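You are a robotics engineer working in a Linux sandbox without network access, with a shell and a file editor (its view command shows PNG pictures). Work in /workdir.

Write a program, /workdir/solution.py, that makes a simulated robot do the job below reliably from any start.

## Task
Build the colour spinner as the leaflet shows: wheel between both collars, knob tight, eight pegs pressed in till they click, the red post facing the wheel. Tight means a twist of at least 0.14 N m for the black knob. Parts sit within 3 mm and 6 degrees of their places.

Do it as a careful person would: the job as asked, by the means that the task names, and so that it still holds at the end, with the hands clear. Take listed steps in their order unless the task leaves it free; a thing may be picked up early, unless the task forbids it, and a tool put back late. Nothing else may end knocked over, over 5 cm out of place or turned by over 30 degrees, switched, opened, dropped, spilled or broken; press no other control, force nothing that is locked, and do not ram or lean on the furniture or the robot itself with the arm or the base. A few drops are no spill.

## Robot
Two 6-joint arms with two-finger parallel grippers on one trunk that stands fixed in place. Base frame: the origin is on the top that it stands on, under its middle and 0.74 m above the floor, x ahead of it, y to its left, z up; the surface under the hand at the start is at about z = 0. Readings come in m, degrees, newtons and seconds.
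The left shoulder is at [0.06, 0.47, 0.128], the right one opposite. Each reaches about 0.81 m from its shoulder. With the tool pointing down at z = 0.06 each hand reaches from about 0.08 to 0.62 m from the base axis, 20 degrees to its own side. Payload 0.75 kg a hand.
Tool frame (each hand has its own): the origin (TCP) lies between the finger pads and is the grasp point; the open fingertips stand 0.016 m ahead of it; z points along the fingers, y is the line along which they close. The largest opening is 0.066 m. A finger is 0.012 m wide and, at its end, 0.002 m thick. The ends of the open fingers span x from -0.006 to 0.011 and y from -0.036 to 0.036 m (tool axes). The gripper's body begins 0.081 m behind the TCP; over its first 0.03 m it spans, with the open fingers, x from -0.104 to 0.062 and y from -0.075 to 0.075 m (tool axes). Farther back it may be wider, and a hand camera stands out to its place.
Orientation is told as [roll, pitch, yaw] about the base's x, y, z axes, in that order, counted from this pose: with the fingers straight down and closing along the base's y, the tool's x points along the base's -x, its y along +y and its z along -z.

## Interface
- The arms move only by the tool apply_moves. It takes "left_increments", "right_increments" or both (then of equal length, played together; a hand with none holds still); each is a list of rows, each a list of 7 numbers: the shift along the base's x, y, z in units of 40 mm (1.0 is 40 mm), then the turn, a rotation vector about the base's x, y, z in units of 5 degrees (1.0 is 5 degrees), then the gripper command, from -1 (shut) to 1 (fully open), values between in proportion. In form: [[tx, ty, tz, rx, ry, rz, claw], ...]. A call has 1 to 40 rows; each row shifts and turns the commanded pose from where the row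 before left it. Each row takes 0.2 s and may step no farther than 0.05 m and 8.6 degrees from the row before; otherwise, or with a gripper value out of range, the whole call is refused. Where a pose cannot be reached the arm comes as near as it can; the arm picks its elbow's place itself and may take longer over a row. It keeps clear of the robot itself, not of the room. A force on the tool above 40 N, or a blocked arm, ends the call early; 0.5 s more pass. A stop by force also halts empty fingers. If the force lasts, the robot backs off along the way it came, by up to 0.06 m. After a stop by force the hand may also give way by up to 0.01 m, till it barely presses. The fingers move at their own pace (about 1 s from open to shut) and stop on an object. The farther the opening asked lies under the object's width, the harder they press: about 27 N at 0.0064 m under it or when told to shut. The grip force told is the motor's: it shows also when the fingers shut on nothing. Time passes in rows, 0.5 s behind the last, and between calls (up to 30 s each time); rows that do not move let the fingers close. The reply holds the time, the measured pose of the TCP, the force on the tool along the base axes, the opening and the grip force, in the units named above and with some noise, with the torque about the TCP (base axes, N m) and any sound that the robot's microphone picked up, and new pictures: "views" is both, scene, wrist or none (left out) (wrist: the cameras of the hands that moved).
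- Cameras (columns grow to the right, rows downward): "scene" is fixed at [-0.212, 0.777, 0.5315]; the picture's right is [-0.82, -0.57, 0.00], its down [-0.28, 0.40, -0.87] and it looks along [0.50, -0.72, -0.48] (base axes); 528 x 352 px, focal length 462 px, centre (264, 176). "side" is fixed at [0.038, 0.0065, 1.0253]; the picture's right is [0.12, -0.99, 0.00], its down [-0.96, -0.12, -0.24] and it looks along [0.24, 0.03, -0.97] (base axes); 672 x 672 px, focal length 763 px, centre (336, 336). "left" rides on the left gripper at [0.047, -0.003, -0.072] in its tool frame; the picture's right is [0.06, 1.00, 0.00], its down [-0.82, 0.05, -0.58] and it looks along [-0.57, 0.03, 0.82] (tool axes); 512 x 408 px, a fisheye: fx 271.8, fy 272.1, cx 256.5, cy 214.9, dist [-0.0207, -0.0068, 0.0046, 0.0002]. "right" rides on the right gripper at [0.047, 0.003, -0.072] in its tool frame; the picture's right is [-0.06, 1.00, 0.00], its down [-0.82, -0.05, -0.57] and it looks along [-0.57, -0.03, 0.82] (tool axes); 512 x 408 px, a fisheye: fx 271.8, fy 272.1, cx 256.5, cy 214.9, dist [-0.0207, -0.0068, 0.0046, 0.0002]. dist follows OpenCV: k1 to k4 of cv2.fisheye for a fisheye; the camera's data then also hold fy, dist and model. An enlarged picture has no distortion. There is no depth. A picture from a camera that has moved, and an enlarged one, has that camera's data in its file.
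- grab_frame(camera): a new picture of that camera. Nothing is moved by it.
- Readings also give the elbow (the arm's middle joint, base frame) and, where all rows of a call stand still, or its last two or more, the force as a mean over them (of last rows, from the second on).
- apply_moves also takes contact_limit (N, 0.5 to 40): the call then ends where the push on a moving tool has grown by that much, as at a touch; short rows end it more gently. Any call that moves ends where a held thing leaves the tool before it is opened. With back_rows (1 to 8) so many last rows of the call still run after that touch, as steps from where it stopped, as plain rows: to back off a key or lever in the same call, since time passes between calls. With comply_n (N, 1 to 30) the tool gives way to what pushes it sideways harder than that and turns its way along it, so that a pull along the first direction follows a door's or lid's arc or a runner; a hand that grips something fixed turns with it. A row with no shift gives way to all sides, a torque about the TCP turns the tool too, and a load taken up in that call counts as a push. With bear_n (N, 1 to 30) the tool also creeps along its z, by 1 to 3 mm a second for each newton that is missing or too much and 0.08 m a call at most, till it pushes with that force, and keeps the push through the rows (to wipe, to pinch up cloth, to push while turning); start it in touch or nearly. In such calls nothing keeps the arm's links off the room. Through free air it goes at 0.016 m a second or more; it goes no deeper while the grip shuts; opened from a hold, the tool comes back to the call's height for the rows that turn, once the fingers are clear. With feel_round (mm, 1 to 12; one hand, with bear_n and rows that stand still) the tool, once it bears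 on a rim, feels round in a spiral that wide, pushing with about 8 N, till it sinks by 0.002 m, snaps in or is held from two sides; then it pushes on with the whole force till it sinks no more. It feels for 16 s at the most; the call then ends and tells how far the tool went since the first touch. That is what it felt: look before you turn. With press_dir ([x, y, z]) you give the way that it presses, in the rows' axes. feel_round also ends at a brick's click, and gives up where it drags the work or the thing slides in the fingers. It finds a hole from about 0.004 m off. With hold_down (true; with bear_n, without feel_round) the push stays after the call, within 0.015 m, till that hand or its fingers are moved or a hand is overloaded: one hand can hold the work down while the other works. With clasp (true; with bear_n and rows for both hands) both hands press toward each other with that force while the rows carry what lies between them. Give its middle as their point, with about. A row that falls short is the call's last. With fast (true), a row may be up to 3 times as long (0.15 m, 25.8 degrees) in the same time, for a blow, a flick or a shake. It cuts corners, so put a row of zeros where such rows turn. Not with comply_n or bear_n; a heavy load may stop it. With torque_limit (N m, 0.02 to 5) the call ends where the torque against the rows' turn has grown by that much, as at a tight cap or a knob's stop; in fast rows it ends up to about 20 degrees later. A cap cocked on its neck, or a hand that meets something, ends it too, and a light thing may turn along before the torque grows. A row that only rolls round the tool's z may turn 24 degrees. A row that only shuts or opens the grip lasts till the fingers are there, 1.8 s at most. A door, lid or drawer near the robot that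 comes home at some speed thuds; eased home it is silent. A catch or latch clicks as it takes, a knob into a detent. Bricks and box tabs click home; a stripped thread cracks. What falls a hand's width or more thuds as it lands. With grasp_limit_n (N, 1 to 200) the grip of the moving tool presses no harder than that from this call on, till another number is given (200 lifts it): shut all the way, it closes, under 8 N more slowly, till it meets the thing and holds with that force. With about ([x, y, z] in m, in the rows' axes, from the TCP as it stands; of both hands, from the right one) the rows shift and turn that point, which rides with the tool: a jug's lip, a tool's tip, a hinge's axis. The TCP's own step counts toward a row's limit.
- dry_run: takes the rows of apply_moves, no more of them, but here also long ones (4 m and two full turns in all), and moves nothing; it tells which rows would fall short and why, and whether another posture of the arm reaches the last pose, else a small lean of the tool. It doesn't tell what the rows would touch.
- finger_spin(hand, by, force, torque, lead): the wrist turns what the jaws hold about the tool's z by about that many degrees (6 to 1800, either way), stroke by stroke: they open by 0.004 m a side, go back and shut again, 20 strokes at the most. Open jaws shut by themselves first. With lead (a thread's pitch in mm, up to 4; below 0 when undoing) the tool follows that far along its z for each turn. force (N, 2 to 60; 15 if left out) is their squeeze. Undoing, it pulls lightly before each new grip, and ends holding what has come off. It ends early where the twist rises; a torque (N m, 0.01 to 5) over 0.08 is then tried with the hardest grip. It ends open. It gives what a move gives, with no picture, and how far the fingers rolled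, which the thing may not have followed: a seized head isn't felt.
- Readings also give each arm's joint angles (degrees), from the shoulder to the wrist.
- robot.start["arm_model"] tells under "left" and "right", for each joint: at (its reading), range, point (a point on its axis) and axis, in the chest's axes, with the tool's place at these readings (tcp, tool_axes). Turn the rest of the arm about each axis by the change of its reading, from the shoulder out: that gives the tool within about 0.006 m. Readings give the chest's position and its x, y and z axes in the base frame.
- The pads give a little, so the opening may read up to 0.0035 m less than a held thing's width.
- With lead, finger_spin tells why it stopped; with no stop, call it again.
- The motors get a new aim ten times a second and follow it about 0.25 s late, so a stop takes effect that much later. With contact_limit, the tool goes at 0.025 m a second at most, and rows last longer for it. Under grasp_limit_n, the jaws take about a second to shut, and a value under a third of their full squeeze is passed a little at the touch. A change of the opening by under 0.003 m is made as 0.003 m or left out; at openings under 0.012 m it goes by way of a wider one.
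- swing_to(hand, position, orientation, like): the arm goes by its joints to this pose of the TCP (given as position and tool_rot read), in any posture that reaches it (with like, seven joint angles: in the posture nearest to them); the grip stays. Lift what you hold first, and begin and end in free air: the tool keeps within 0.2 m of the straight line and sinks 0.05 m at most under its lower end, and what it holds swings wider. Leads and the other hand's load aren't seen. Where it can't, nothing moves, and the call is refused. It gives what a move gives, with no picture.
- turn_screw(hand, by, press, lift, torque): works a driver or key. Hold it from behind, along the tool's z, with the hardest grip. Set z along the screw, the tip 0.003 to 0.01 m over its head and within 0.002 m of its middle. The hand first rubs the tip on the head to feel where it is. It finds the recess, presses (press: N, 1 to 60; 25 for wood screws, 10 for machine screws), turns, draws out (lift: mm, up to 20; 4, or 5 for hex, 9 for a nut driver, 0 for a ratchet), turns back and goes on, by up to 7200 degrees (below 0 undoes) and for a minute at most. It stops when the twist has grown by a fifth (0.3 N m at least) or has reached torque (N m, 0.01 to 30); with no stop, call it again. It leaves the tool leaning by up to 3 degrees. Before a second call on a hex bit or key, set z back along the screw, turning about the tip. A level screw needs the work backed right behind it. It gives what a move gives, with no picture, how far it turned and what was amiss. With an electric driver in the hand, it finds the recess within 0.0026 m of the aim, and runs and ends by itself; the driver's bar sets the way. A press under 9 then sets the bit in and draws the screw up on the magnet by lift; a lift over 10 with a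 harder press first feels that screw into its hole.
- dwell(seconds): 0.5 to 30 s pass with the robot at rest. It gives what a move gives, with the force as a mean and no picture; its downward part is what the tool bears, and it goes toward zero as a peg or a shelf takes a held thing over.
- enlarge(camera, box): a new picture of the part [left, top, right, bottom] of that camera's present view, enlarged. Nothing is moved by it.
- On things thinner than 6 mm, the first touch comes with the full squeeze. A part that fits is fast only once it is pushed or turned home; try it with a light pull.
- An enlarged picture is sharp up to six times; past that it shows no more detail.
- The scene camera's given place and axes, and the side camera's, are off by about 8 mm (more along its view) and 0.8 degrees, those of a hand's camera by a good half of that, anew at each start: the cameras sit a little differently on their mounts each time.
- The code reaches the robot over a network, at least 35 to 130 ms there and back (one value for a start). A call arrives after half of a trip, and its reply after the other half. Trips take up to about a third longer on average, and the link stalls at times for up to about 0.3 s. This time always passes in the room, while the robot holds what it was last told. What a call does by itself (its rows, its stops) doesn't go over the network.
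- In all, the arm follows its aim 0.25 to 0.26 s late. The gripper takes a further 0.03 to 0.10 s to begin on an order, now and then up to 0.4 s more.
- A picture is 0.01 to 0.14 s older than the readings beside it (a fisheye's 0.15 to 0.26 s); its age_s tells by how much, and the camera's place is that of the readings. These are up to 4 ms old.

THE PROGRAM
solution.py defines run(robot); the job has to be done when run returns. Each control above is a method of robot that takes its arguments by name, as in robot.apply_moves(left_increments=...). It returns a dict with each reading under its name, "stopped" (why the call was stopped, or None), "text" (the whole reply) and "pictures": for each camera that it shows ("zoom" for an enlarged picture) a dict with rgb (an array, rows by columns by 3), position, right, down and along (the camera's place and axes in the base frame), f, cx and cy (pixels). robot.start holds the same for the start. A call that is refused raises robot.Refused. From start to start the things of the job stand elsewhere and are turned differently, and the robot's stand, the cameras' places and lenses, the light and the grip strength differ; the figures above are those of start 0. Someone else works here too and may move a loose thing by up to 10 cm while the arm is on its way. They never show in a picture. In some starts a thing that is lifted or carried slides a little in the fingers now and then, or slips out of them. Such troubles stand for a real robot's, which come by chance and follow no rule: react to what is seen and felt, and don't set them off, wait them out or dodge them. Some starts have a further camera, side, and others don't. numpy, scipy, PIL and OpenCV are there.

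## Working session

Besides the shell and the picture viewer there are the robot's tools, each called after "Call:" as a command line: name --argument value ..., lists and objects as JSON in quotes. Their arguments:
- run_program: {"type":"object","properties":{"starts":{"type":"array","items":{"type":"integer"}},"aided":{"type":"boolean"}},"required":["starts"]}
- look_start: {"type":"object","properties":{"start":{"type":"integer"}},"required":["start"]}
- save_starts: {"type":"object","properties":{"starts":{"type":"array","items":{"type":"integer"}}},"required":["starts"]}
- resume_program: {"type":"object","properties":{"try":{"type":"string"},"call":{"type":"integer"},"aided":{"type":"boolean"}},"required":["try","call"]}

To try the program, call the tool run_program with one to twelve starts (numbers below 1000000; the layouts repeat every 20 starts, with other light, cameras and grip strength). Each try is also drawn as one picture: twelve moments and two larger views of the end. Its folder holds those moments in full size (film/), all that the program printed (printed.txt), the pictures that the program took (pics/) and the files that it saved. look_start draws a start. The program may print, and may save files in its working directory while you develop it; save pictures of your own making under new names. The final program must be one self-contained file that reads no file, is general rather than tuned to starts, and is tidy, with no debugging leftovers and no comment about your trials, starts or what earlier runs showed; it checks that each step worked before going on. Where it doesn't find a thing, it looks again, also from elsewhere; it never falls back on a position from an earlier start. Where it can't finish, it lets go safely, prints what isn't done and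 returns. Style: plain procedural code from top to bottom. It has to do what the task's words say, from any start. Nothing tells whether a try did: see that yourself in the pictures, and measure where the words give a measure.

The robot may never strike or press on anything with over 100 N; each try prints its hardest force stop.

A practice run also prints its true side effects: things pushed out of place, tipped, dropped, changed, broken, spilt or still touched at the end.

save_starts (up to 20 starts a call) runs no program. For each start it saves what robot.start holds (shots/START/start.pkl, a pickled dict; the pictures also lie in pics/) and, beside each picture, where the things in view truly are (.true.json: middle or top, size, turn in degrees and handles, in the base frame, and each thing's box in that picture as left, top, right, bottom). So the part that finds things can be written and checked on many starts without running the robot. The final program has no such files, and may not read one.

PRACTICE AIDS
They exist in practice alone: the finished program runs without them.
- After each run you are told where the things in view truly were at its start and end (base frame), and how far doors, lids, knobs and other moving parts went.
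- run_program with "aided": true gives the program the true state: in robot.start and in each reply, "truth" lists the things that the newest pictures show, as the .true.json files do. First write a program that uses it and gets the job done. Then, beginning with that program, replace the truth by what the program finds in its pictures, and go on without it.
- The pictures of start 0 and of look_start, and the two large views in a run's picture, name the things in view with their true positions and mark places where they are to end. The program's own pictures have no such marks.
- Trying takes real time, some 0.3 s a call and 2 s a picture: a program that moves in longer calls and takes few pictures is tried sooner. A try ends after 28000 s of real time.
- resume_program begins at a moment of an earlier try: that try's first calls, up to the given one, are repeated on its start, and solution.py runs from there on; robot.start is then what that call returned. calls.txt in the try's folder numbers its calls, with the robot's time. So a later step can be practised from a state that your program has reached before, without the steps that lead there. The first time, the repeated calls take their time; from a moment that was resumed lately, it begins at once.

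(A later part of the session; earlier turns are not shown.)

Call:
run_program --starts '[500,501,502,503,504,505,506,507,508,509,510,511]'

```text
start 500: the program ran to its end; ended at 881 s after 335 calls; force stops 0; side effects: none; picture: runs/046_start500/film.png
truly, at the start (base frame, m): spindle base middle [0.295, 0.139, 0.046], turned -93.0 degrees; brass collar middle [0.34, -0.103, 0.02], turned -90.0 degrees; colour wheel middle [0.321, 0.407, 0.022], turned -99.0 degrees; brass collar middle [0.34, -0.157, 0.02], turned -90.0 degrees; red marker post middle [0.358, -0.046, 0.045], turned -180.0 degrees; black knob middle [0.352, -0.219, 0.028], turned -45.0 degrees; white peg middle [0.28, -0.065, 0.02], turned -90.0 degrees; white peg middle [0.28, -0.11, 0.02], turned -90.0 degrees; white peg middle [0.28, -0.155, 0.02], turned -90.0 degrees; white peg middle [0.28, -0.2, 0.02], turned -90.0 degrees; white peg middle [0.232, -0.065, 0.02], turned -90.0 degrees; white peg middle [0.232, -0.11, 0.02], turned -90.0 degrees; white peg middle [0.232, -0.155, 0.02], turned -90.0 degrees; white peg middle [0.232, -0.2, 0.02], turned -90.0 degrees; peg board middle [0.29, -0.133, 0.007], turned -90.0 degrees; colour spinner leaflet middle [0.586, 0.203, 0.133], turned -84.0 degrees
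truly, at the end (base frame, m): spindle base middle [0.295, 0.139, 0.046], turned -93.0 degrees; brass collar middle [0.296, 0.154, 0.074], turned -127.0 degrees; colour wheel middle [0.296, 0.154, 0.052], turned 156.0 degrees; brass collar middle [0.296, 0.154, 0.03], turned 27.0 degrees; red marker post middle [0.292, 0.063, 0.049], turned -93.0 degrees; black knob middle [0.296, 0.154, 0.095], turned 45.0 degrees; white peg middle [0.268, 0.091, 0.052], turned -86.0 degrees; white peg middle [0.359, 0.125, 0.052], turned 21.0 degrees; white peg middle [0.324, 0.217, 0.052], turned 111.0 degrees; white peg middle [0.233, 0.182, 0.052], turned -116.0 degrees; white peg middle [0.32, 0.089, 0.052], turned -39.0 degrees; white peg middle [0.361, 0.178, 0.052], turned 65.0 degrees; white peg middle [0.272, 0.218, 0.052], turned 170.0 degrees; white peg middle [0.231, 0.129, 0.052], turned -112.0 degrees; wheel tray middle [0.321, 0.407, 0.007], turned -99.0 degrees; peg board middle [0.291, -0.134, 0.007], turned -90.0 degrees
The colour spinner is built.

start 501: the program ran to its end; ended at 1037 s after 396 calls; force stops 0; side effects: none; picture: runs/046_start501/film.png
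truly, at the start (base frame, m): spindle base middle [0.249, 0.131, 0.046], turned 11.0 degrees; brass collar middle [0.334, -0.102, 0.02], turned -89.0 degrees; colour wheel middle [0.322, 0.41, 0.022], turned 125.0 degrees; brass collar middle [0.335, -0.156, 0.02], turned -89.0 degrees; red marker post middle [0.351, -0.045, 0.045], turned -179.0 degrees; black knob middle [0.335, -0.214, 0.028], turned -89.0 degrees; white peg middle [0.274, -0.065, 0.02], turned -89.0 degrees; white peg middle [0.274, -0.11, 0.02], turned -89.0 degrees; white peg middle [0.275, -0.155, 0.02], turned -89.0 degrees; white peg middle [0.275, -0.2, 0.02], turned -89.0 degrees; white peg middle [0.226, -0.066, 0.02], turned -89.0 degrees; white peg middle [0.226, -0.111, 0.02], turned -89.0 degrees; white peg middle [0.227, -0.156, 0.02], turned -89.0 degrees; white peg middle [0.227, -0.201, 0.02], turned -89.0 degrees; colour spinner leaflet middle [0.589, 0.077, 0.133], turned -86.0 degrees; peg board middle [0.285, -0.133, 0.007], turned -89.0 degrees
truly, at the end (base frame, m): spindle base middle [0.249, 0.134, 0.046], turned 11.0 degrees; brass collar middle [0.235, 0.131, 0.074], turned -130.0 degrees; colour wheel middle [0.235, 0.131, 0.052], turned 30.0 degrees; brass collar middle [0.235, 0.131, 0.03], turned -16.0 degrees; red marker post middle [0.324, 0.149, 0.049], turned 11.0 degrees; black knob middle [0.235, 0.131, 0.095], turned 57.0 degrees; white peg middle [0.217, 0.064, 0.052], turned -61.0 degrees; white peg middle [0.302, 0.114, 0.052], turned 32.0 degrees; white peg middle [0.252, 0.198, 0.052], turned 119.0 degrees; white peg middle [0.168, 0.149, 0.052], turned -150.0 degrees; white peg middle [0.27, 0.072, 0.052], turned -31.0 degrees; white peg middle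 [0.294, 0.166, 0.052], turned 75.0 degrees; white peg middle [0.2, 0.191, 0.052], turned -179.0 degrees; white peg middle [0.175, 0.096, 0.052], turned -90.0 degrees; wheel tray middle [0.315, 0.405, 0.007], turned -90.0 degrees; peg board middle [0.283, -0.135, 0.007], turned -89.0 degrees
The colour spinner is built.

start 502: the program ran to its end; ended at 1129 s after 439 calls; force stops 0; side effects: none; picture: runs/046_start502/film.png
truly, at the start (base frame, m): spindle base middle [0.321, 0.132, 0.046], turned -157.0 degrees; brass collar middle [0.34, -0.103, 0.02], turned -90.0 degrees; colour wheel middle [0.29, 0.415, 0.022], turned -91.0 degrees; brass collar middle [0.352, -0.144, 0.02], turned 34.0 degrees; red marker post middle [0.358, -0.046, 0.045], turned -180.0 degrees; black knob middle [0.34, -0.215, 0.028], turned -90.0 degrees; white peg middle [0.28, -0.065, 0.02], turned -90.0 degrees; white peg middle [0.28, -0.11, 0.02], turned -90.0 degrees; white peg middle [0.28, -0.155, 0.02], turned -90.0 degrees; white peg middle [0.28, -0.2, 0.02], turned -90.0 degrees; white peg middle [0.232, -0.065, 0.02], turned -90.0 degrees; white peg middle [0.232, -0.11, 0.02], turned -90.0 degrees; white peg middle [0.232, -0.155, 0.02], turned -90.0 degrees; white peg middle [0.232, -0.2, 0.02], turned -90.0 degrees; peg board middle [0.29, -0.133, 0.007], turned -90.0 degrees; colour spinner leaflet middle [0.595, 0.092, 0.133], turned -93.0 degrees
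truly, at the end (base frame, m): spindle base middle [0.321, 0.133, 0.046], turned -157.0 degrees; brass collar middle [0.335, 0.139, 0.074], turned 151.0 degrees; colour wheel middle [0.335, 0.139, 0.052], turned -155.0 degrees; brass collar middle [0.335, 0.138, 0.03], turned -21.0 degrees; red marker post middle [0.251, 0.103, 0.049], turned -158.0 degrees; black knob middle [0.335, 0.138, 0.095], turned -2.0 degrees; white peg middle [0.311, 0.074, 0.052], turned -66.0 degrees; white peg middle [0.4, 0.115, 0.052], turned 40.0 degrees; white peg middle [0.359, 0.204, 0.052], turned 144.0 degrees; white peg middle [0.27, 0.162, 0.052], turned -112.0 degrees; white peg middle [0.364, 0.076, 0.052], turned -21.0 degrees; white peg middle [0.397, 0.168, 0.052], turned 83.0 degrees; white peg middle [0.306, 0.201, 0.052], turned -168.0 degrees; white peg middle [0.272, 0.11, 0.052], turned -66.0 degrees; wheel tray middle [0.29, 0.415, 0.007], turned -91.0 degrees; peg board middle [0.29, -0.134, 0.007], turned -90.0 degrees
The colour spinner is built.

start 503: the program ran to its end; ended at 987 s after 359 calls; force stops 0; side effects: none; picture: runs/046_start503/film.png
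truly, at the start (base frame, m): spindle base middle [0.29, 0.133, 0.046], turned -104.0 degrees; brass collar middle [0.34, -0.091, 0.02], turned -38.0 degrees; colour wheel middle [0.303, 0.407, 0.022], turned -96.0 degrees; brass collar middle [0.344, -0.164, 0.02], turned 118.0 degrees; red marker post middle [0.345, -0.044, 0.045], turned -177.0 degrees; black knob middle [0.336, -0.214, 0.028], turned -87.0 degrees; white peg middle [0.269, -0.067, 0.02], turned -87.0 degrees; white peg middle [0.271, -0.112, 0.02], turned -87.0 degrees; white peg middle [0.273, -0.157, 0.02], turned -87.0 degrees; white peg middle [0.275, -0.202, 0.02], turned -87.0 degrees; white peg middle [0.221, -0.069, 0.02], turned -87.0 degrees; white peg middle [0.223, -0.114, 0.02], turned -87.0 degrees; white peg middle [0.225, -0.159, 0.02], turned -87.0 degrees; white peg middle [0.227, -0.204, 0.02], turned -87.0 degrees; peg board middle [0.282, -0.134, 0.007], turned -87.0 degrees; colour spinner leaflet middle [0.573, 0.089, 0.133], turned -91.0 degrees
truly, at the end (base frame, m): spindle base middle [0.292, 0.137, 0.046], turned -104.0 degrees; brass collar middle [0.295, 0.152, 0.074], turned -140.0 degrees; colour wheel middle [0.296, 0.152, 0.052], turned 155.0 degrees; brass collar middle [0.296, 0.152, 0.03], turned -28.0 degrees; red marker post middle [0.274, 0.064, 0.049], turned -104.0 degrees; black knob middle [0.295, 0.152, 0.095], turned -24.0 degrees; white peg middle [0.266, 0.089, 0.052], turned -69.0 degrees; white peg middle [0.358, 0.122, 0.052], turned -8.0 degrees; white peg middle [0.325, 0.214, 0.052], turned 66.0 degrees; white peg middle [0.231, 0.128, 0.052], turned -113.0 degrees; white peg middle [0.319, 0.087, 0.052], turned -68.0 degrees; white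 peg middle [0.36, 0.175, 0.052], turned 82.0 degrees; white peg middle [0.272, 0.217, 0.052], turned 96.0 degrees; white peg middle [0.233, 0.181, 0.052], turned -99.0 degrees; wheel tray middle [0.302, 0.407, 0.007], turned -96.0 degrees; peg board middle [0.281, -0.134, 0.007], turned -87.0 degrees
Trouble: the base is not where it was.
The colour spinner is built.

start 504: the program ran to its end; ended at 948 s after 348 calls; force stops 0; side effects: none; picture: runs/046_start504/film.png
truly, at the start (base frame, m): spindle base middle [0.251, 0.137, 0.046], turned 21.0 degrees; brass collar middle [0.34, -0.103, 0.02], turned -90.0 degrees; colour wheel middle [0.299, 0.394, 0.022], turned -92.0 degrees; brass collar middle [0.335, -0.15, 0.02], turned 127.0 degrees; red marker post middle [0.358, -0.046, 0.045], turned 180.0 degrees; black knob middle [0.34, -0.215, 0.028], turned -90.0 degrees; white peg middle [0.28, -0.065, 0.02], turned -90.0 degrees; white peg middle [0.28, -0.11, 0.02], turned -90.0 degrees; white peg middle [0.28, -0.155, 0.02], turned -90.0 degrees; white peg middle [0.28, -0.2, 0.02], turned -90.0 degrees; white peg middle [0.232, -0.066, 0.02], turned -90.0 degrees; white peg middle [0.232, -0.111, 0.02], turned -90.0 degrees; white peg middle [0.232, -0.156, 0.02], turned -90.0 degrees; white peg middle [0.232, -0.201, 0.02], turned -90.0 degrees; colour spinner leaflet middle [0.57, 0.101, 0.133], turned -86.0 degrees; peg board middle [0.29, -0.133, 0.007], turned -90.0 degrees
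truly, at the end (base frame, m): spindle base middle [0.251, 0.137, 0.046], turned 21.0 degrees; brass collar middle [0.237, 0.132, 0.074], turned -79.0 degrees; colour wheel middle [0.237, 0.132, 0.052], turned -154.0 degrees; brass collar middle [0.237, 0.132, 0.03], turned -110.0 degrees; red marker post middle [0.321, 0.165, 0.049], turned 21.0 degrees; black knob middle [0.237, 0.131, 0.095], turned -35.0 degrees; white peg middle [0.214, 0.066, 0.052], turned -81.0 degrees; white peg middle [0.302, 0.109, 0.052], turned 10.0 degrees; white peg middle [0.26, 0.197, 0.052], turned 114.0 degrees; white peg middle [0.172, 0.154, 0.052], turned -155.0 degrees; white peg middle [0.267, 0.069, 0.052], turned -37.0 degrees; white peg middle [0.299, 0.162, 0.052], turned 55.0 degrees; white peg middle [0.207, 0.194, 0.052], turned 145.0 degrees; white peg middle [0.175, 0.102, 0.052], turned -68.0 degrees; wheel tray middle [0.299, 0.394, 0.007], turned -92.0 degrees; peg board middle [0.289, -0.133, 0.007], turned -90.0 degrees
The colour spinner is built.

start 505: the program ran to its end; ended at 1050 s after 386 calls; force stops 0; side effects: none; picture: runs/046_start505/film.png
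truly, at the start (base frame, m): spindle base middle [0.277, 0.11, 0.046], turned 175.0 degrees; brass collar middle [0.294, -0.105, 0.02], turned -95.0 degrees; colour wheel middle [0.27, 0.413, 0.022], turned -99.0 degrees; brass collar middle [0.289, -0.158, 0.02], turned -95.0 degrees; red marker post middle [0.316, -0.049, 0.045], turned 175.0 degrees; black knob middle [0.284, -0.216, 0.028], turned -95.0 degrees; white peg middle [0.237, -0.062, 0.02], turned -95.0 degrees; white peg middle [0.233, -0.107, 0.02], turned -95.0 degrees; white peg middle [0.229, -0.152, 0.02], turned -95.0 degrees; white peg middle [0.225, -0.196, 0.02], turned -95.0 degrees; white peg middle [0.189, -0.058, 0.02], turned -95.0 degrees; white peg middle [0.185, -0.103, 0.02], turned -95.0 degrees; white peg middle [0.182, -0.147, 0.02], turned -95.0 degrees; white peg middle [0.178, -0.192, 0.02], turned -95.0 degrees; peg board middle [0.241, -0.13, 0.007], turned -95.0 degrees; colour spinner leaflet middle [0.535, 0.103, 0.133], turned -86.0 degrees
truly, at the end (base frame, m): spindle base middle [0.277, 0.11, 0.046], turned 175.0 degrees; brass collar middle [0.292, 0.109, 0.074], turned -109.0 degrees; colour wheel middle [0.292, 0.109, 0.052], turned 156.0 degrees; brass collar middle [0.292, 0.109, 0.03], turned -68.0 degrees; red marker post middle [0.202, 0.118, 0.049], turned 175.0 degrees; black knob middle [0.292, 0.109, 0.095], turned -53.0 degrees; white peg middle [0.317, 0.044, 0.052], turned -45.0 degrees; white peg middle [0.355, 0.081, 0.052], turned 1.0 degrees; white peg middle [0.267, 0.173, 0.052], turned 136.0 degrees; white peg middle [0.229, 0.137, 0.052], turned -180.0 degrees; white peg middle [0.264, 0.046, 0.052], turned -104.0 degrees; white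 peg middle [0.356, 0.134, 0.052], turned 45.0 degrees; white peg middle [0.32, 0.172, 0.052], turned 90.0 degrees; white peg middle [0.228, 0.084, 0.052], turned -149.0 degrees; wheel tray middle [0.27, 0.413, 0.007], turned -99.0 degrees; peg board middle [0.242, -0.131, 0.007], turned -95.0 degrees
The colour spinner is built.

start 506: the program ran to its end; ended at 1052 s after 395 calls; force stops 0; side effects: none; picture: runs/046_start506/film.png
truly, at the start (base frame, m): spindle base middle [0.239, 0.123, 0.046], turned 156.0 degrees; brass collar middle [0.34, -0.103, 0.02], turned -90.0 degrees; colour wheel middle [0.307, 0.433, 0.022], turned -83.0 degrees; brass collar middle [0.327, -0.163, 0.02], turned -13.0 degrees; red marker post middle [0.358, -0.046, 0.045], turned 180.0 degrees; black knob middle [0.34, -0.215, 0.028], turned -90.0 degrees; white peg middle [0.28, -0.065, 0.02], turned -90.0 degrees; white peg middle [0.28, -0.11, 0.02], turned -90.0 degrees; white peg middle [0.28, -0.155, 0.02], turned -90.0 degrees; white peg middle [0.28, -0.2, 0.02], turned -90.0 degrees; white peg middle [0.232, -0.066, 0.02], turned -90.0 degrees; white peg middle [0.232, -0.111, 0.02], turned -90.0 degrees; white peg middle [0.232, -0.156, 0.02], turned -90.0 degrees; white peg middle [0.232, -0.201, 0.02], turned -90.0 degrees; peg board middle [0.29, -0.133, 0.007], turned -90.0 degrees; colour spinner leaflet middle [0.584, 0.165, 0.133], turned -92.0 degrees
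truly, at the end (base frame, m): spindle base middle [0.238, 0.121, 0.046], turned 156.0 degrees; brass collar middle [0.252, 0.116, 0.074], turned -102.0 degrees; colour wheel middle [0.252, 0.116, 0.052], turned 158.0 degrees; brass collar middle [0.252, 0.116, 0.03], turned 20.0 degrees; red marker post middle [0.169, 0.153, 0.049], turned 156.0 degrees; black knob middle [0.252, 0.115, 0.095], turned -37.0 degrees; white peg middle [0.226, 0.052, 0.052], turned -68.0 degrees; white peg middle [0.316, 0.09, 0.052], turned 8.0 degrees; white peg middle [0.278, 0.18, 0.052], turned 111.0 degrees; white peg middle [0.189, 0.089, 0.052], turned -141.0 degrees; white peg middle [0.279, 0.052, 0.052], turned -53.0 degrees; white peg middle [0.316, 0.143, 0.052], turned 66.0 degrees; white peg middle [0.225, 0.179, 0.052], turned 142.0 degrees; white peg middle [0.188, 0.142, 0.052], turned -128.0 degrees; wheel tray middle [0.307, 0.433, 0.007], turned -83.0 degrees; peg board middle [0.289, -0.135, 0.007], turned -90.0 degrees
The colour spinner is built.

start 507: the program ran to its end; ended at 924 s after 349 calls; force stops 0; side effects: none; picture: runs/046_start507/film.png
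truly, at the start (base frame, m): spindle base middle [0.271, 0.132, 0.046], turned -87.0 degrees; brass collar middle [0.33, -0.099, 0.02], turned -86.0 degrees; colour wheel middle [0.311, 0.392, 0.022], turned -104.0 degrees; brass collar middle [0.334, -0.152, 0.02], turned -86.0 degrees; red marker post middle [0.344, -0.04, 0.045], turned -176.0 degrees; black knob middle [0.338, -0.21, 0.028], turned -86.0 degrees; white peg middle [0.268, -0.065, 0.02], turned -86.0 degrees; white peg middle [0.271, -0.11, 0.02], turned -86.0 degrees; white peg middle [0.274, -0.155, 0.02], turned -86.0 degrees; white peg middle [0.277, -0.2, 0.02], turned -86.0 degrees; white peg middle [0.22, -0.068, 0.02], turned -86.0 degrees; white peg middle [0.223, -0.113, 0.02], turned -86.0 degrees; white peg middle [0.226, -0.158, 0.02], turned -86.0 degrees; white peg middle [0.229, -0.203, 0.02], turned -86.0 degrees; colour spinner leaflet middle [0.586, 0.134, 0.133], turned -81.0 degrees; peg board middle [0.282, -0.132, 0.007], turned -86.0 degrees
truly, at the end (base frame, m): spindle base middle [0.271, 0.132, 0.046], turned -87.0 degrees; brass collar middle [0.27, 0.147, 0.074], turned -174.0 degrees; colour wheel middle [0.27, 0.147, 0.052], turned 166.0 degrees; brass collar middle [0.27, 0.147, 0.03], turned -24.0 degrees; red marker post middle [0.274, 0.056, 0.049], turned -87.0 degrees; black knob middle [0.27, 0.147, 0.095], turned -24.0 degrees; white peg middle [0.253, 0.08, 0.052], turned -71.0 degrees; white peg middle [0.337, 0.13, 0.052], turned 21.0 degrees; white peg middle [0.286, 0.214, 0.052], turned 123.0 degrees; white peg middle [0.203, 0.164, 0.052], turned -147.0 degrees; white peg middle [0.305, 0.088, 0.052], turned -27.0 degrees; white peg middle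 [0.329, 0.183, 0.052], turned 65.0 degrees; white peg middle [0.234, 0.206, 0.052], turned 154.0 degrees; white peg middle [0.21, 0.111, 0.052], turned -145.0 degrees; wheel tray middle [0.311, 0.392, 0.007], turned -104.0 degrees; peg board middle [0.281, -0.133, 0.007], turned -86.0 degrees
The colour spinner is built.

start 508: the program ran to its end; ended at 935 s after 358 calls; force stops 0; side effects: none; picture: runs/046_start508/film.png
truly, at the start (base frame, m): spindle base middle [0.311, 0.12, 0.046], turned -171.0 degrees; brass collar middle [0.351, -0.093, 0.02], turned -52.0 degrees; colour wheel middle [0.314, 0.36, 0.022], turned -89.0 degrees; brass collar middle [0.34, -0.157, 0.02], turned -90.0 degrees; red marker post middle [0.358, -0.046, 0.045], turned -180.0 degrees; black knob middle [0.34, -0.215, 0.028], turned -90.0 degrees; white peg middle [0.28, -0.065, 0.02], turned -90.0 degrees; white peg middle [0.28, -0.11, 0.02], turned -90.0 degrees; white peg middle [0.28, -0.155, 0.02], turned -90.0 degrees; white peg middle [0.28, -0.2, 0.02], turned -90.0 degrees; white peg middle [0.232, -0.065, 0.02], turned -90.0 degrees; white peg middle [0.232, -0.11, 0.02], turned -90.0 degrees; white peg middle [0.232, -0.155, 0.02], turned -90.0 degrees; white peg middle [0.232, -0.2, 0.02], turned -90.0 degrees; peg board middle [0.29, -0.133, 0.007], turned -90.0 degrees; colour spinner leaflet middle [0.572, 0.115, 0.133], turned -96.0 degrees
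truly, at the end (base frame, m): spindle base middle [0.31, 0.12, 0.046], turned -171.0 degrees; brass collar middle [0.325, 0.123, 0.074], turned -126.0 degrees; colour wheel middle [0.325, 0.123, 0.052], turned -163.0 degrees; brass collar middle [0.325, 0.122, 0.03], turned -40.0 degrees; red marker post middle [0.235, 0.108, 0.049], turned -171.0 degrees; black knob middle [0.325, 0.122, 0.095], turned -53.0 degrees; white peg middle [0.292, 0.062, 0.052], turned -89.0 degrees; white peg middle [0.386, 0.09, 0.052], turned 14.0 degrees; white peg middle [0.358, 0.183, 0.052], turned 106.0 degrees; white peg middle [0.264, 0.155, 0.052], turned -150.0 degrees; white peg middle [0.345, 0.056, 0.052], turned -62.0 degrees; white peg middle [0.391, 0.142, 0.052], turned 61.0 degrees; white peg middle [0.305, 0.189, 0.052], turned 151.0 degrees; white peg middle [0.259, 0.103, 0.052], turned -119.0 degrees; wheel tray middle [0.314, 0.36, 0.007], turned -89.0 degrees; peg board middle [0.29, -0.132, 0.007], turned -90.0 degrees
The colour spinner is built.

start 509: the program ran to its end; ended at 968 s after 362 calls; force stops 0; side effects: none; picture: runs/046_start509/film.png
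truly, at the start (base frame, m): spindle base middle [0.312, 0.13, 0.046], turned 173.0 degrees; brass collar middle [0.34, -0.103, 0.02], turned -90.0 degrees; colour wheel middle [0.341, 0.408, 0.022], turned -96.0 degrees; brass collar middle [0.34, -0.157, 0.02], turned -90.0 degrees; red marker post middle [0.358, -0.046, 0.045], turned 180.0 degrees; black knob middle [0.321, -0.224, 0.028], turned -64.0 degrees; white peg middle [0.28, -0.065, 0.02], turned -90.0 degrees; white peg middle [0.28, -0.11, 0.02], turned -90.0 degrees; white peg middle [0.28, -0.156, 0.02], turned -90.0 degrees; white peg middle [0.28, -0.2, 0.02], turned -90.0 degrees; white peg middle [0.232, -0.066, 0.02], turned -90.0 degrees; white peg middle [0.232, -0.111, 0.02], turned -90.0 degrees; white peg middle [0.232, -0.156, 0.02], turned -90.0 degrees; white peg middle [0.232, -0.201, 0.02], turned -90.0 degrees; peg board middle [0.29, -0.133, 0.007], turned -90.0 degrees; colour spinner leaflet middle [0.574, 0.249, 0.133], turned -91.0 degrees
truly, at the end (base frame, m): spindle base middle [0.312, 0.128, 0.046], turned 173.0 degrees; brass collar middle [0.327, 0.127, 0.074], turned -85.0 degrees; colour wheel middle [0.327, 0.127, 0.052], turned -163.0 degrees; brass collar middle [0.327, 0.126, 0.03], turned 56.0 degrees; red marker post middle [0.236, 0.138, 0.049], turned 173.0 degrees; black knob middle [0.327, 0.126, 0.095], turned 34.0 degrees; white peg middle [0.295, 0.066, 0.052], turned -90.0 degrees; white peg middle [0.388, 0.095, 0.052], turned 0.0 degrees; white peg middle [0.359, 0.188, 0.052], turned 91.0 degrees; white peg middle [0.266, 0.159, 0.052], turned -149.0 degrees; white peg middle [0.347, 0.061, 0.052], turned -44.0 degrees; white peg middle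 [0.393, 0.147, 0.052], turned 46.0 degrees; white peg middle [0.306, 0.192, 0.052], turned 150.0 degrees; white peg middle [0.261, 0.106, 0.052], turned -90.0 degrees; wheel tray middle [0.341, 0.408, 0.007], turned -96.0 degrees; colour spinner leaflet middle [0.574, 0.249, 0.133], turned -91.0 degrees
The colour spinner is built.

start 510: the program ran to its end; ended at 974 s after 385 calls; force stops 0; side effects: none; picture: runs/046_start510/film.png
truly, at the start (base frame, m): spindle base middle [0.264, 0.026, 0.046], turned -93.0 degrees; brass collar middle [0.34, -0.203, 0.02], turned -90.0 degrees; colour wheel middle [0.305, 0.305, 0.022], turned -95.0 degrees; brass collar middle [0.34, -0.257, 0.02], turned -90.0 degrees; red marker post middle [0.358, -0.146, 0.045], turned 180.0 degrees; black knob middle [0.34, -0.315, 0.028], turned -90.0 degrees; white peg middle [0.28, -0.165, 0.02], turned -90.0 degrees; white peg middle [0.28, -0.21, 0.02], turned -90.0 degrees; white peg middle [0.28, -0.255, 0.02], turned -90.0 degrees; white peg middle [0.28, -0.301, 0.02], turned -90.0 degrees; white peg middle [0.232, -0.166, 0.02], turned -90.0 degrees; white peg middle [0.232, -0.211, 0.02], turned -90.0 degrees; white peg middle [0.232, -0.256, 0.02], turned -90.0 degrees; white peg middle [0.232, -0.301, 0.02], turned -90.0 degrees; red t-shirt middle [0.344, 0.576, 0.05], its own corners (two of the hem, then the upper outer ends) [[0.301, 0.478, 0.006], [0.319, 0.51, 0.005], [0.384, 0.48, 0.034], [0.369, 0.48, 0.008]], the middle of its top edge [0.366, 0.634, 0.083], 12% lying open; washing basket middle [0.35, 0.58, 0.043], turned 180.0 degrees
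truly, at the end (base frame, m): spindle base middle [0.264, 0.025, 0.046], turned -93.0 degrees; brass collar middle [0.265, 0.041, 0.074], turned -130.0 degrees; colour wheel middle [0.265, 0.041, 0.052], turned 157.0 degrees; brass collar middle [0.265, 0.041, 0.03], turned -17.0 degrees; red marker post middle [0.261, -0.05, 0.049], turned -93.0 degrees; black knob middle [0.265, 0.04, 0.095], turned -50.0 degrees; white peg middle [0.238, -0.023, 0.052], turned -84.0 degrees; white peg middle [0.328, 0.013, 0.052], turned 20.0 degrees; white peg middle [0.292, 0.104, 0.052], turned 111.0 degrees; white peg middle [0.239, 0.105, 0.052], turned 156.0 degrees; white peg middle [0.29, -0.023, 0.052], turned -40.0 degrees; white peg middle [0.329, 0.066, 0.052], turned 51.0 degrees; white peg middle [0.201, 0.068, 0.052], turned -175.0 degrees; white peg middle [0.201, 0.015, 0.052], turned -22.0 degrees; wheel tray middle [0.305, 0.305, 0.007], turned -95.0 degrees; peg board middle [0.289, -0.235, 0.007], turned -90.0 degrees
Trouble: the knob is not tight.
Trouble: the wheel is not where it was.
The colour spinner is built.

start 511: the program ran to its end; ended at 1040 s after 391 calls; force stops 0; side effects: none; picture: runs/046_start511/film.png
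truly, at the start (base frame, m): spindle base middle [0.29, 0.139, 0.046], turned 159.0 degrees; brass collar middle [0.34, -0.103, 0.02], turned -90.0 degrees; colour wheel middle [0.297, 0.415, 0.022], turned -109.0 degrees; brass collar middle [0.34, -0.157, 0.02], turned -90.0 degrees; red marker post middle [0.358, -0.046, 0.045], turned 180.0 degrees; black knob middle [0.34, -0.215, 0.028], turned -90.0 degrees; white peg middle [0.28, -0.065, 0.02], turned -90.0 degrees; white peg middle [0.28, -0.11, 0.02], turned -90.0 degrees; white peg middle [0.28, -0.155, 0.02], turned -90.0 degrees; white peg middle [0.28, -0.201, 0.02], turned -90.0 degrees; white peg middle [0.232, -0.066, 0.02], turned -90.0 degrees; white peg middle [0.232, -0.111, 0.02], turned -90.0 degrees; white peg middle [0.232, -0.156, 0.02], turned -90.0 degrees; white peg middle [0.232, -0.201, 0.02], turned -90.0 degrees; colour spinner leaflet middle [0.593, 0.132, 0.133], turned -85.0 degrees; peg board middle [0.29, -0.133, 0.007], turned -90.0 degrees
truly, at the end (base frame, m): spindle base middle [0.29, 0.139, 0.046], turned 159.0 degrees; brass collar middle [0.304, 0.134, 0.074], turned -108.0 degrees; colour wheel middle [0.304, 0.133, 0.052], turned 157.0 degrees; brass collar middle [0.304, 0.134, 0.03], turned 52.0 degrees; red marker post middle [0.219, 0.166, 0.049], turned 159.0 degrees; black knob middle [0.304, 0.134, 0.095], turned 18.0 degrees; white peg middle [0.277, 0.07, 0.052], turned -11.0 degrees; white peg middle [0.367, 0.106, 0.052], turned 3.0 degrees; white peg middle [0.331, 0.197, 0.052], turned 94.0 degrees; white peg middle [0.24, 0.16, 0.052], turned -159.0 degrees; white peg middle [0.33, 0.069, 0.052], turned -41.0 degrees; white peg middle [0.368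, 0.159, 0.052], turned 52.0 degrees; white peg middle [0.278, 0.197, 0.052], turned 141.0 degrees; white peg middle [0.24, 0.108, 0.052], turned -120.0 degrees; wheel tray middle [0.297, 0.415, 0.007], turned -109.0 degrees; peg board middle [0.29, -0.134, 0.007], turned -90.0 degrees
Trouble: stopped in row 9 (right hand): the held thing left the tool.
Trouble: stopped in row 6 (right hand): the held thing left the tool.
The colour spinner is built.
```

View /workdir/runs/046_start510/film.png

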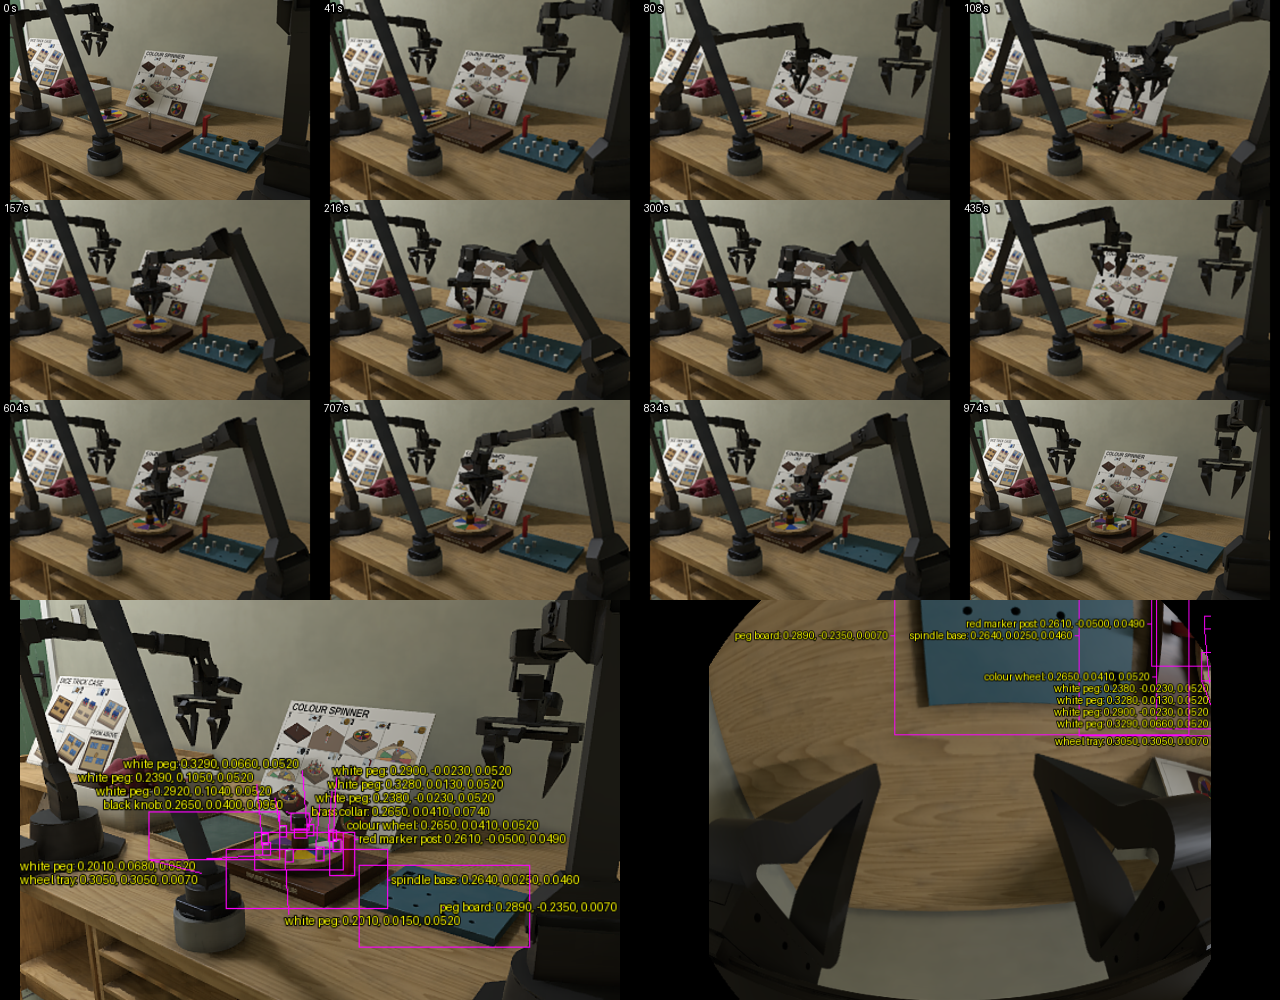

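View /workdir/runs/046_start511/film.png

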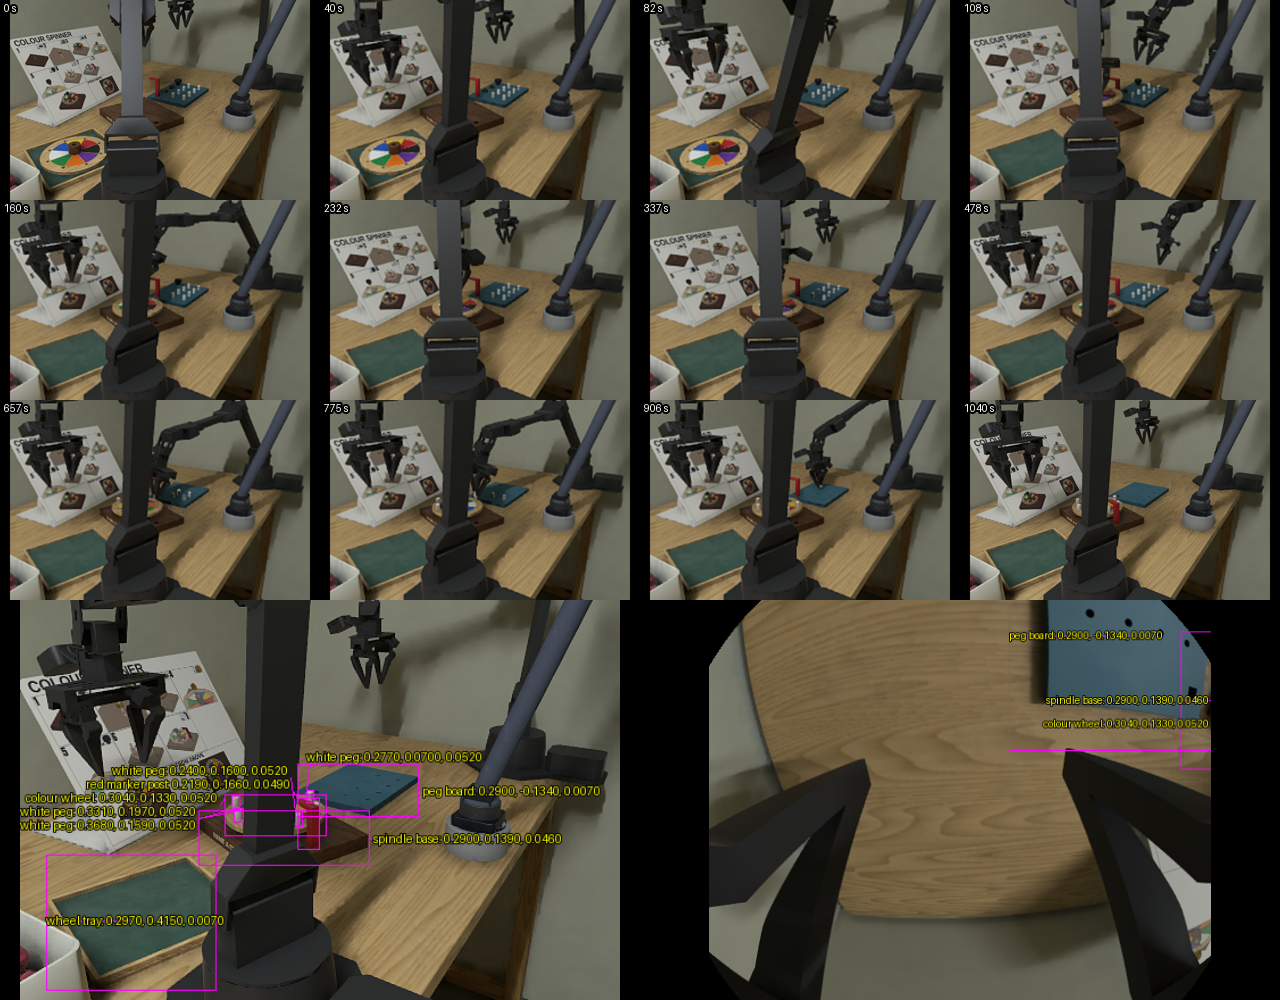

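```bash
cd /workdir && ls runs/046_start510 | head; wc runs/046_start510/calls.txt; grep -n -i -E "torque|stopped|crack|thud" runs/046_start510/calls.txt | cut -c1-260 | head -30; sed -n 95,100p runs/046_start510/calls.txt | cut -c1-300
```

```text
calls.txt
film
film.png
pics
printed.txt
solution.py
 385 1540 9079 runs/046_start510/calls.txt
95 272.9 s apply_moves
96 281.5 s apply_moves
97 283.7 s apply_moves
98 284.7 s apply_moves
99 286.1 s apply_moves
100 294.7 s apply_moves
```

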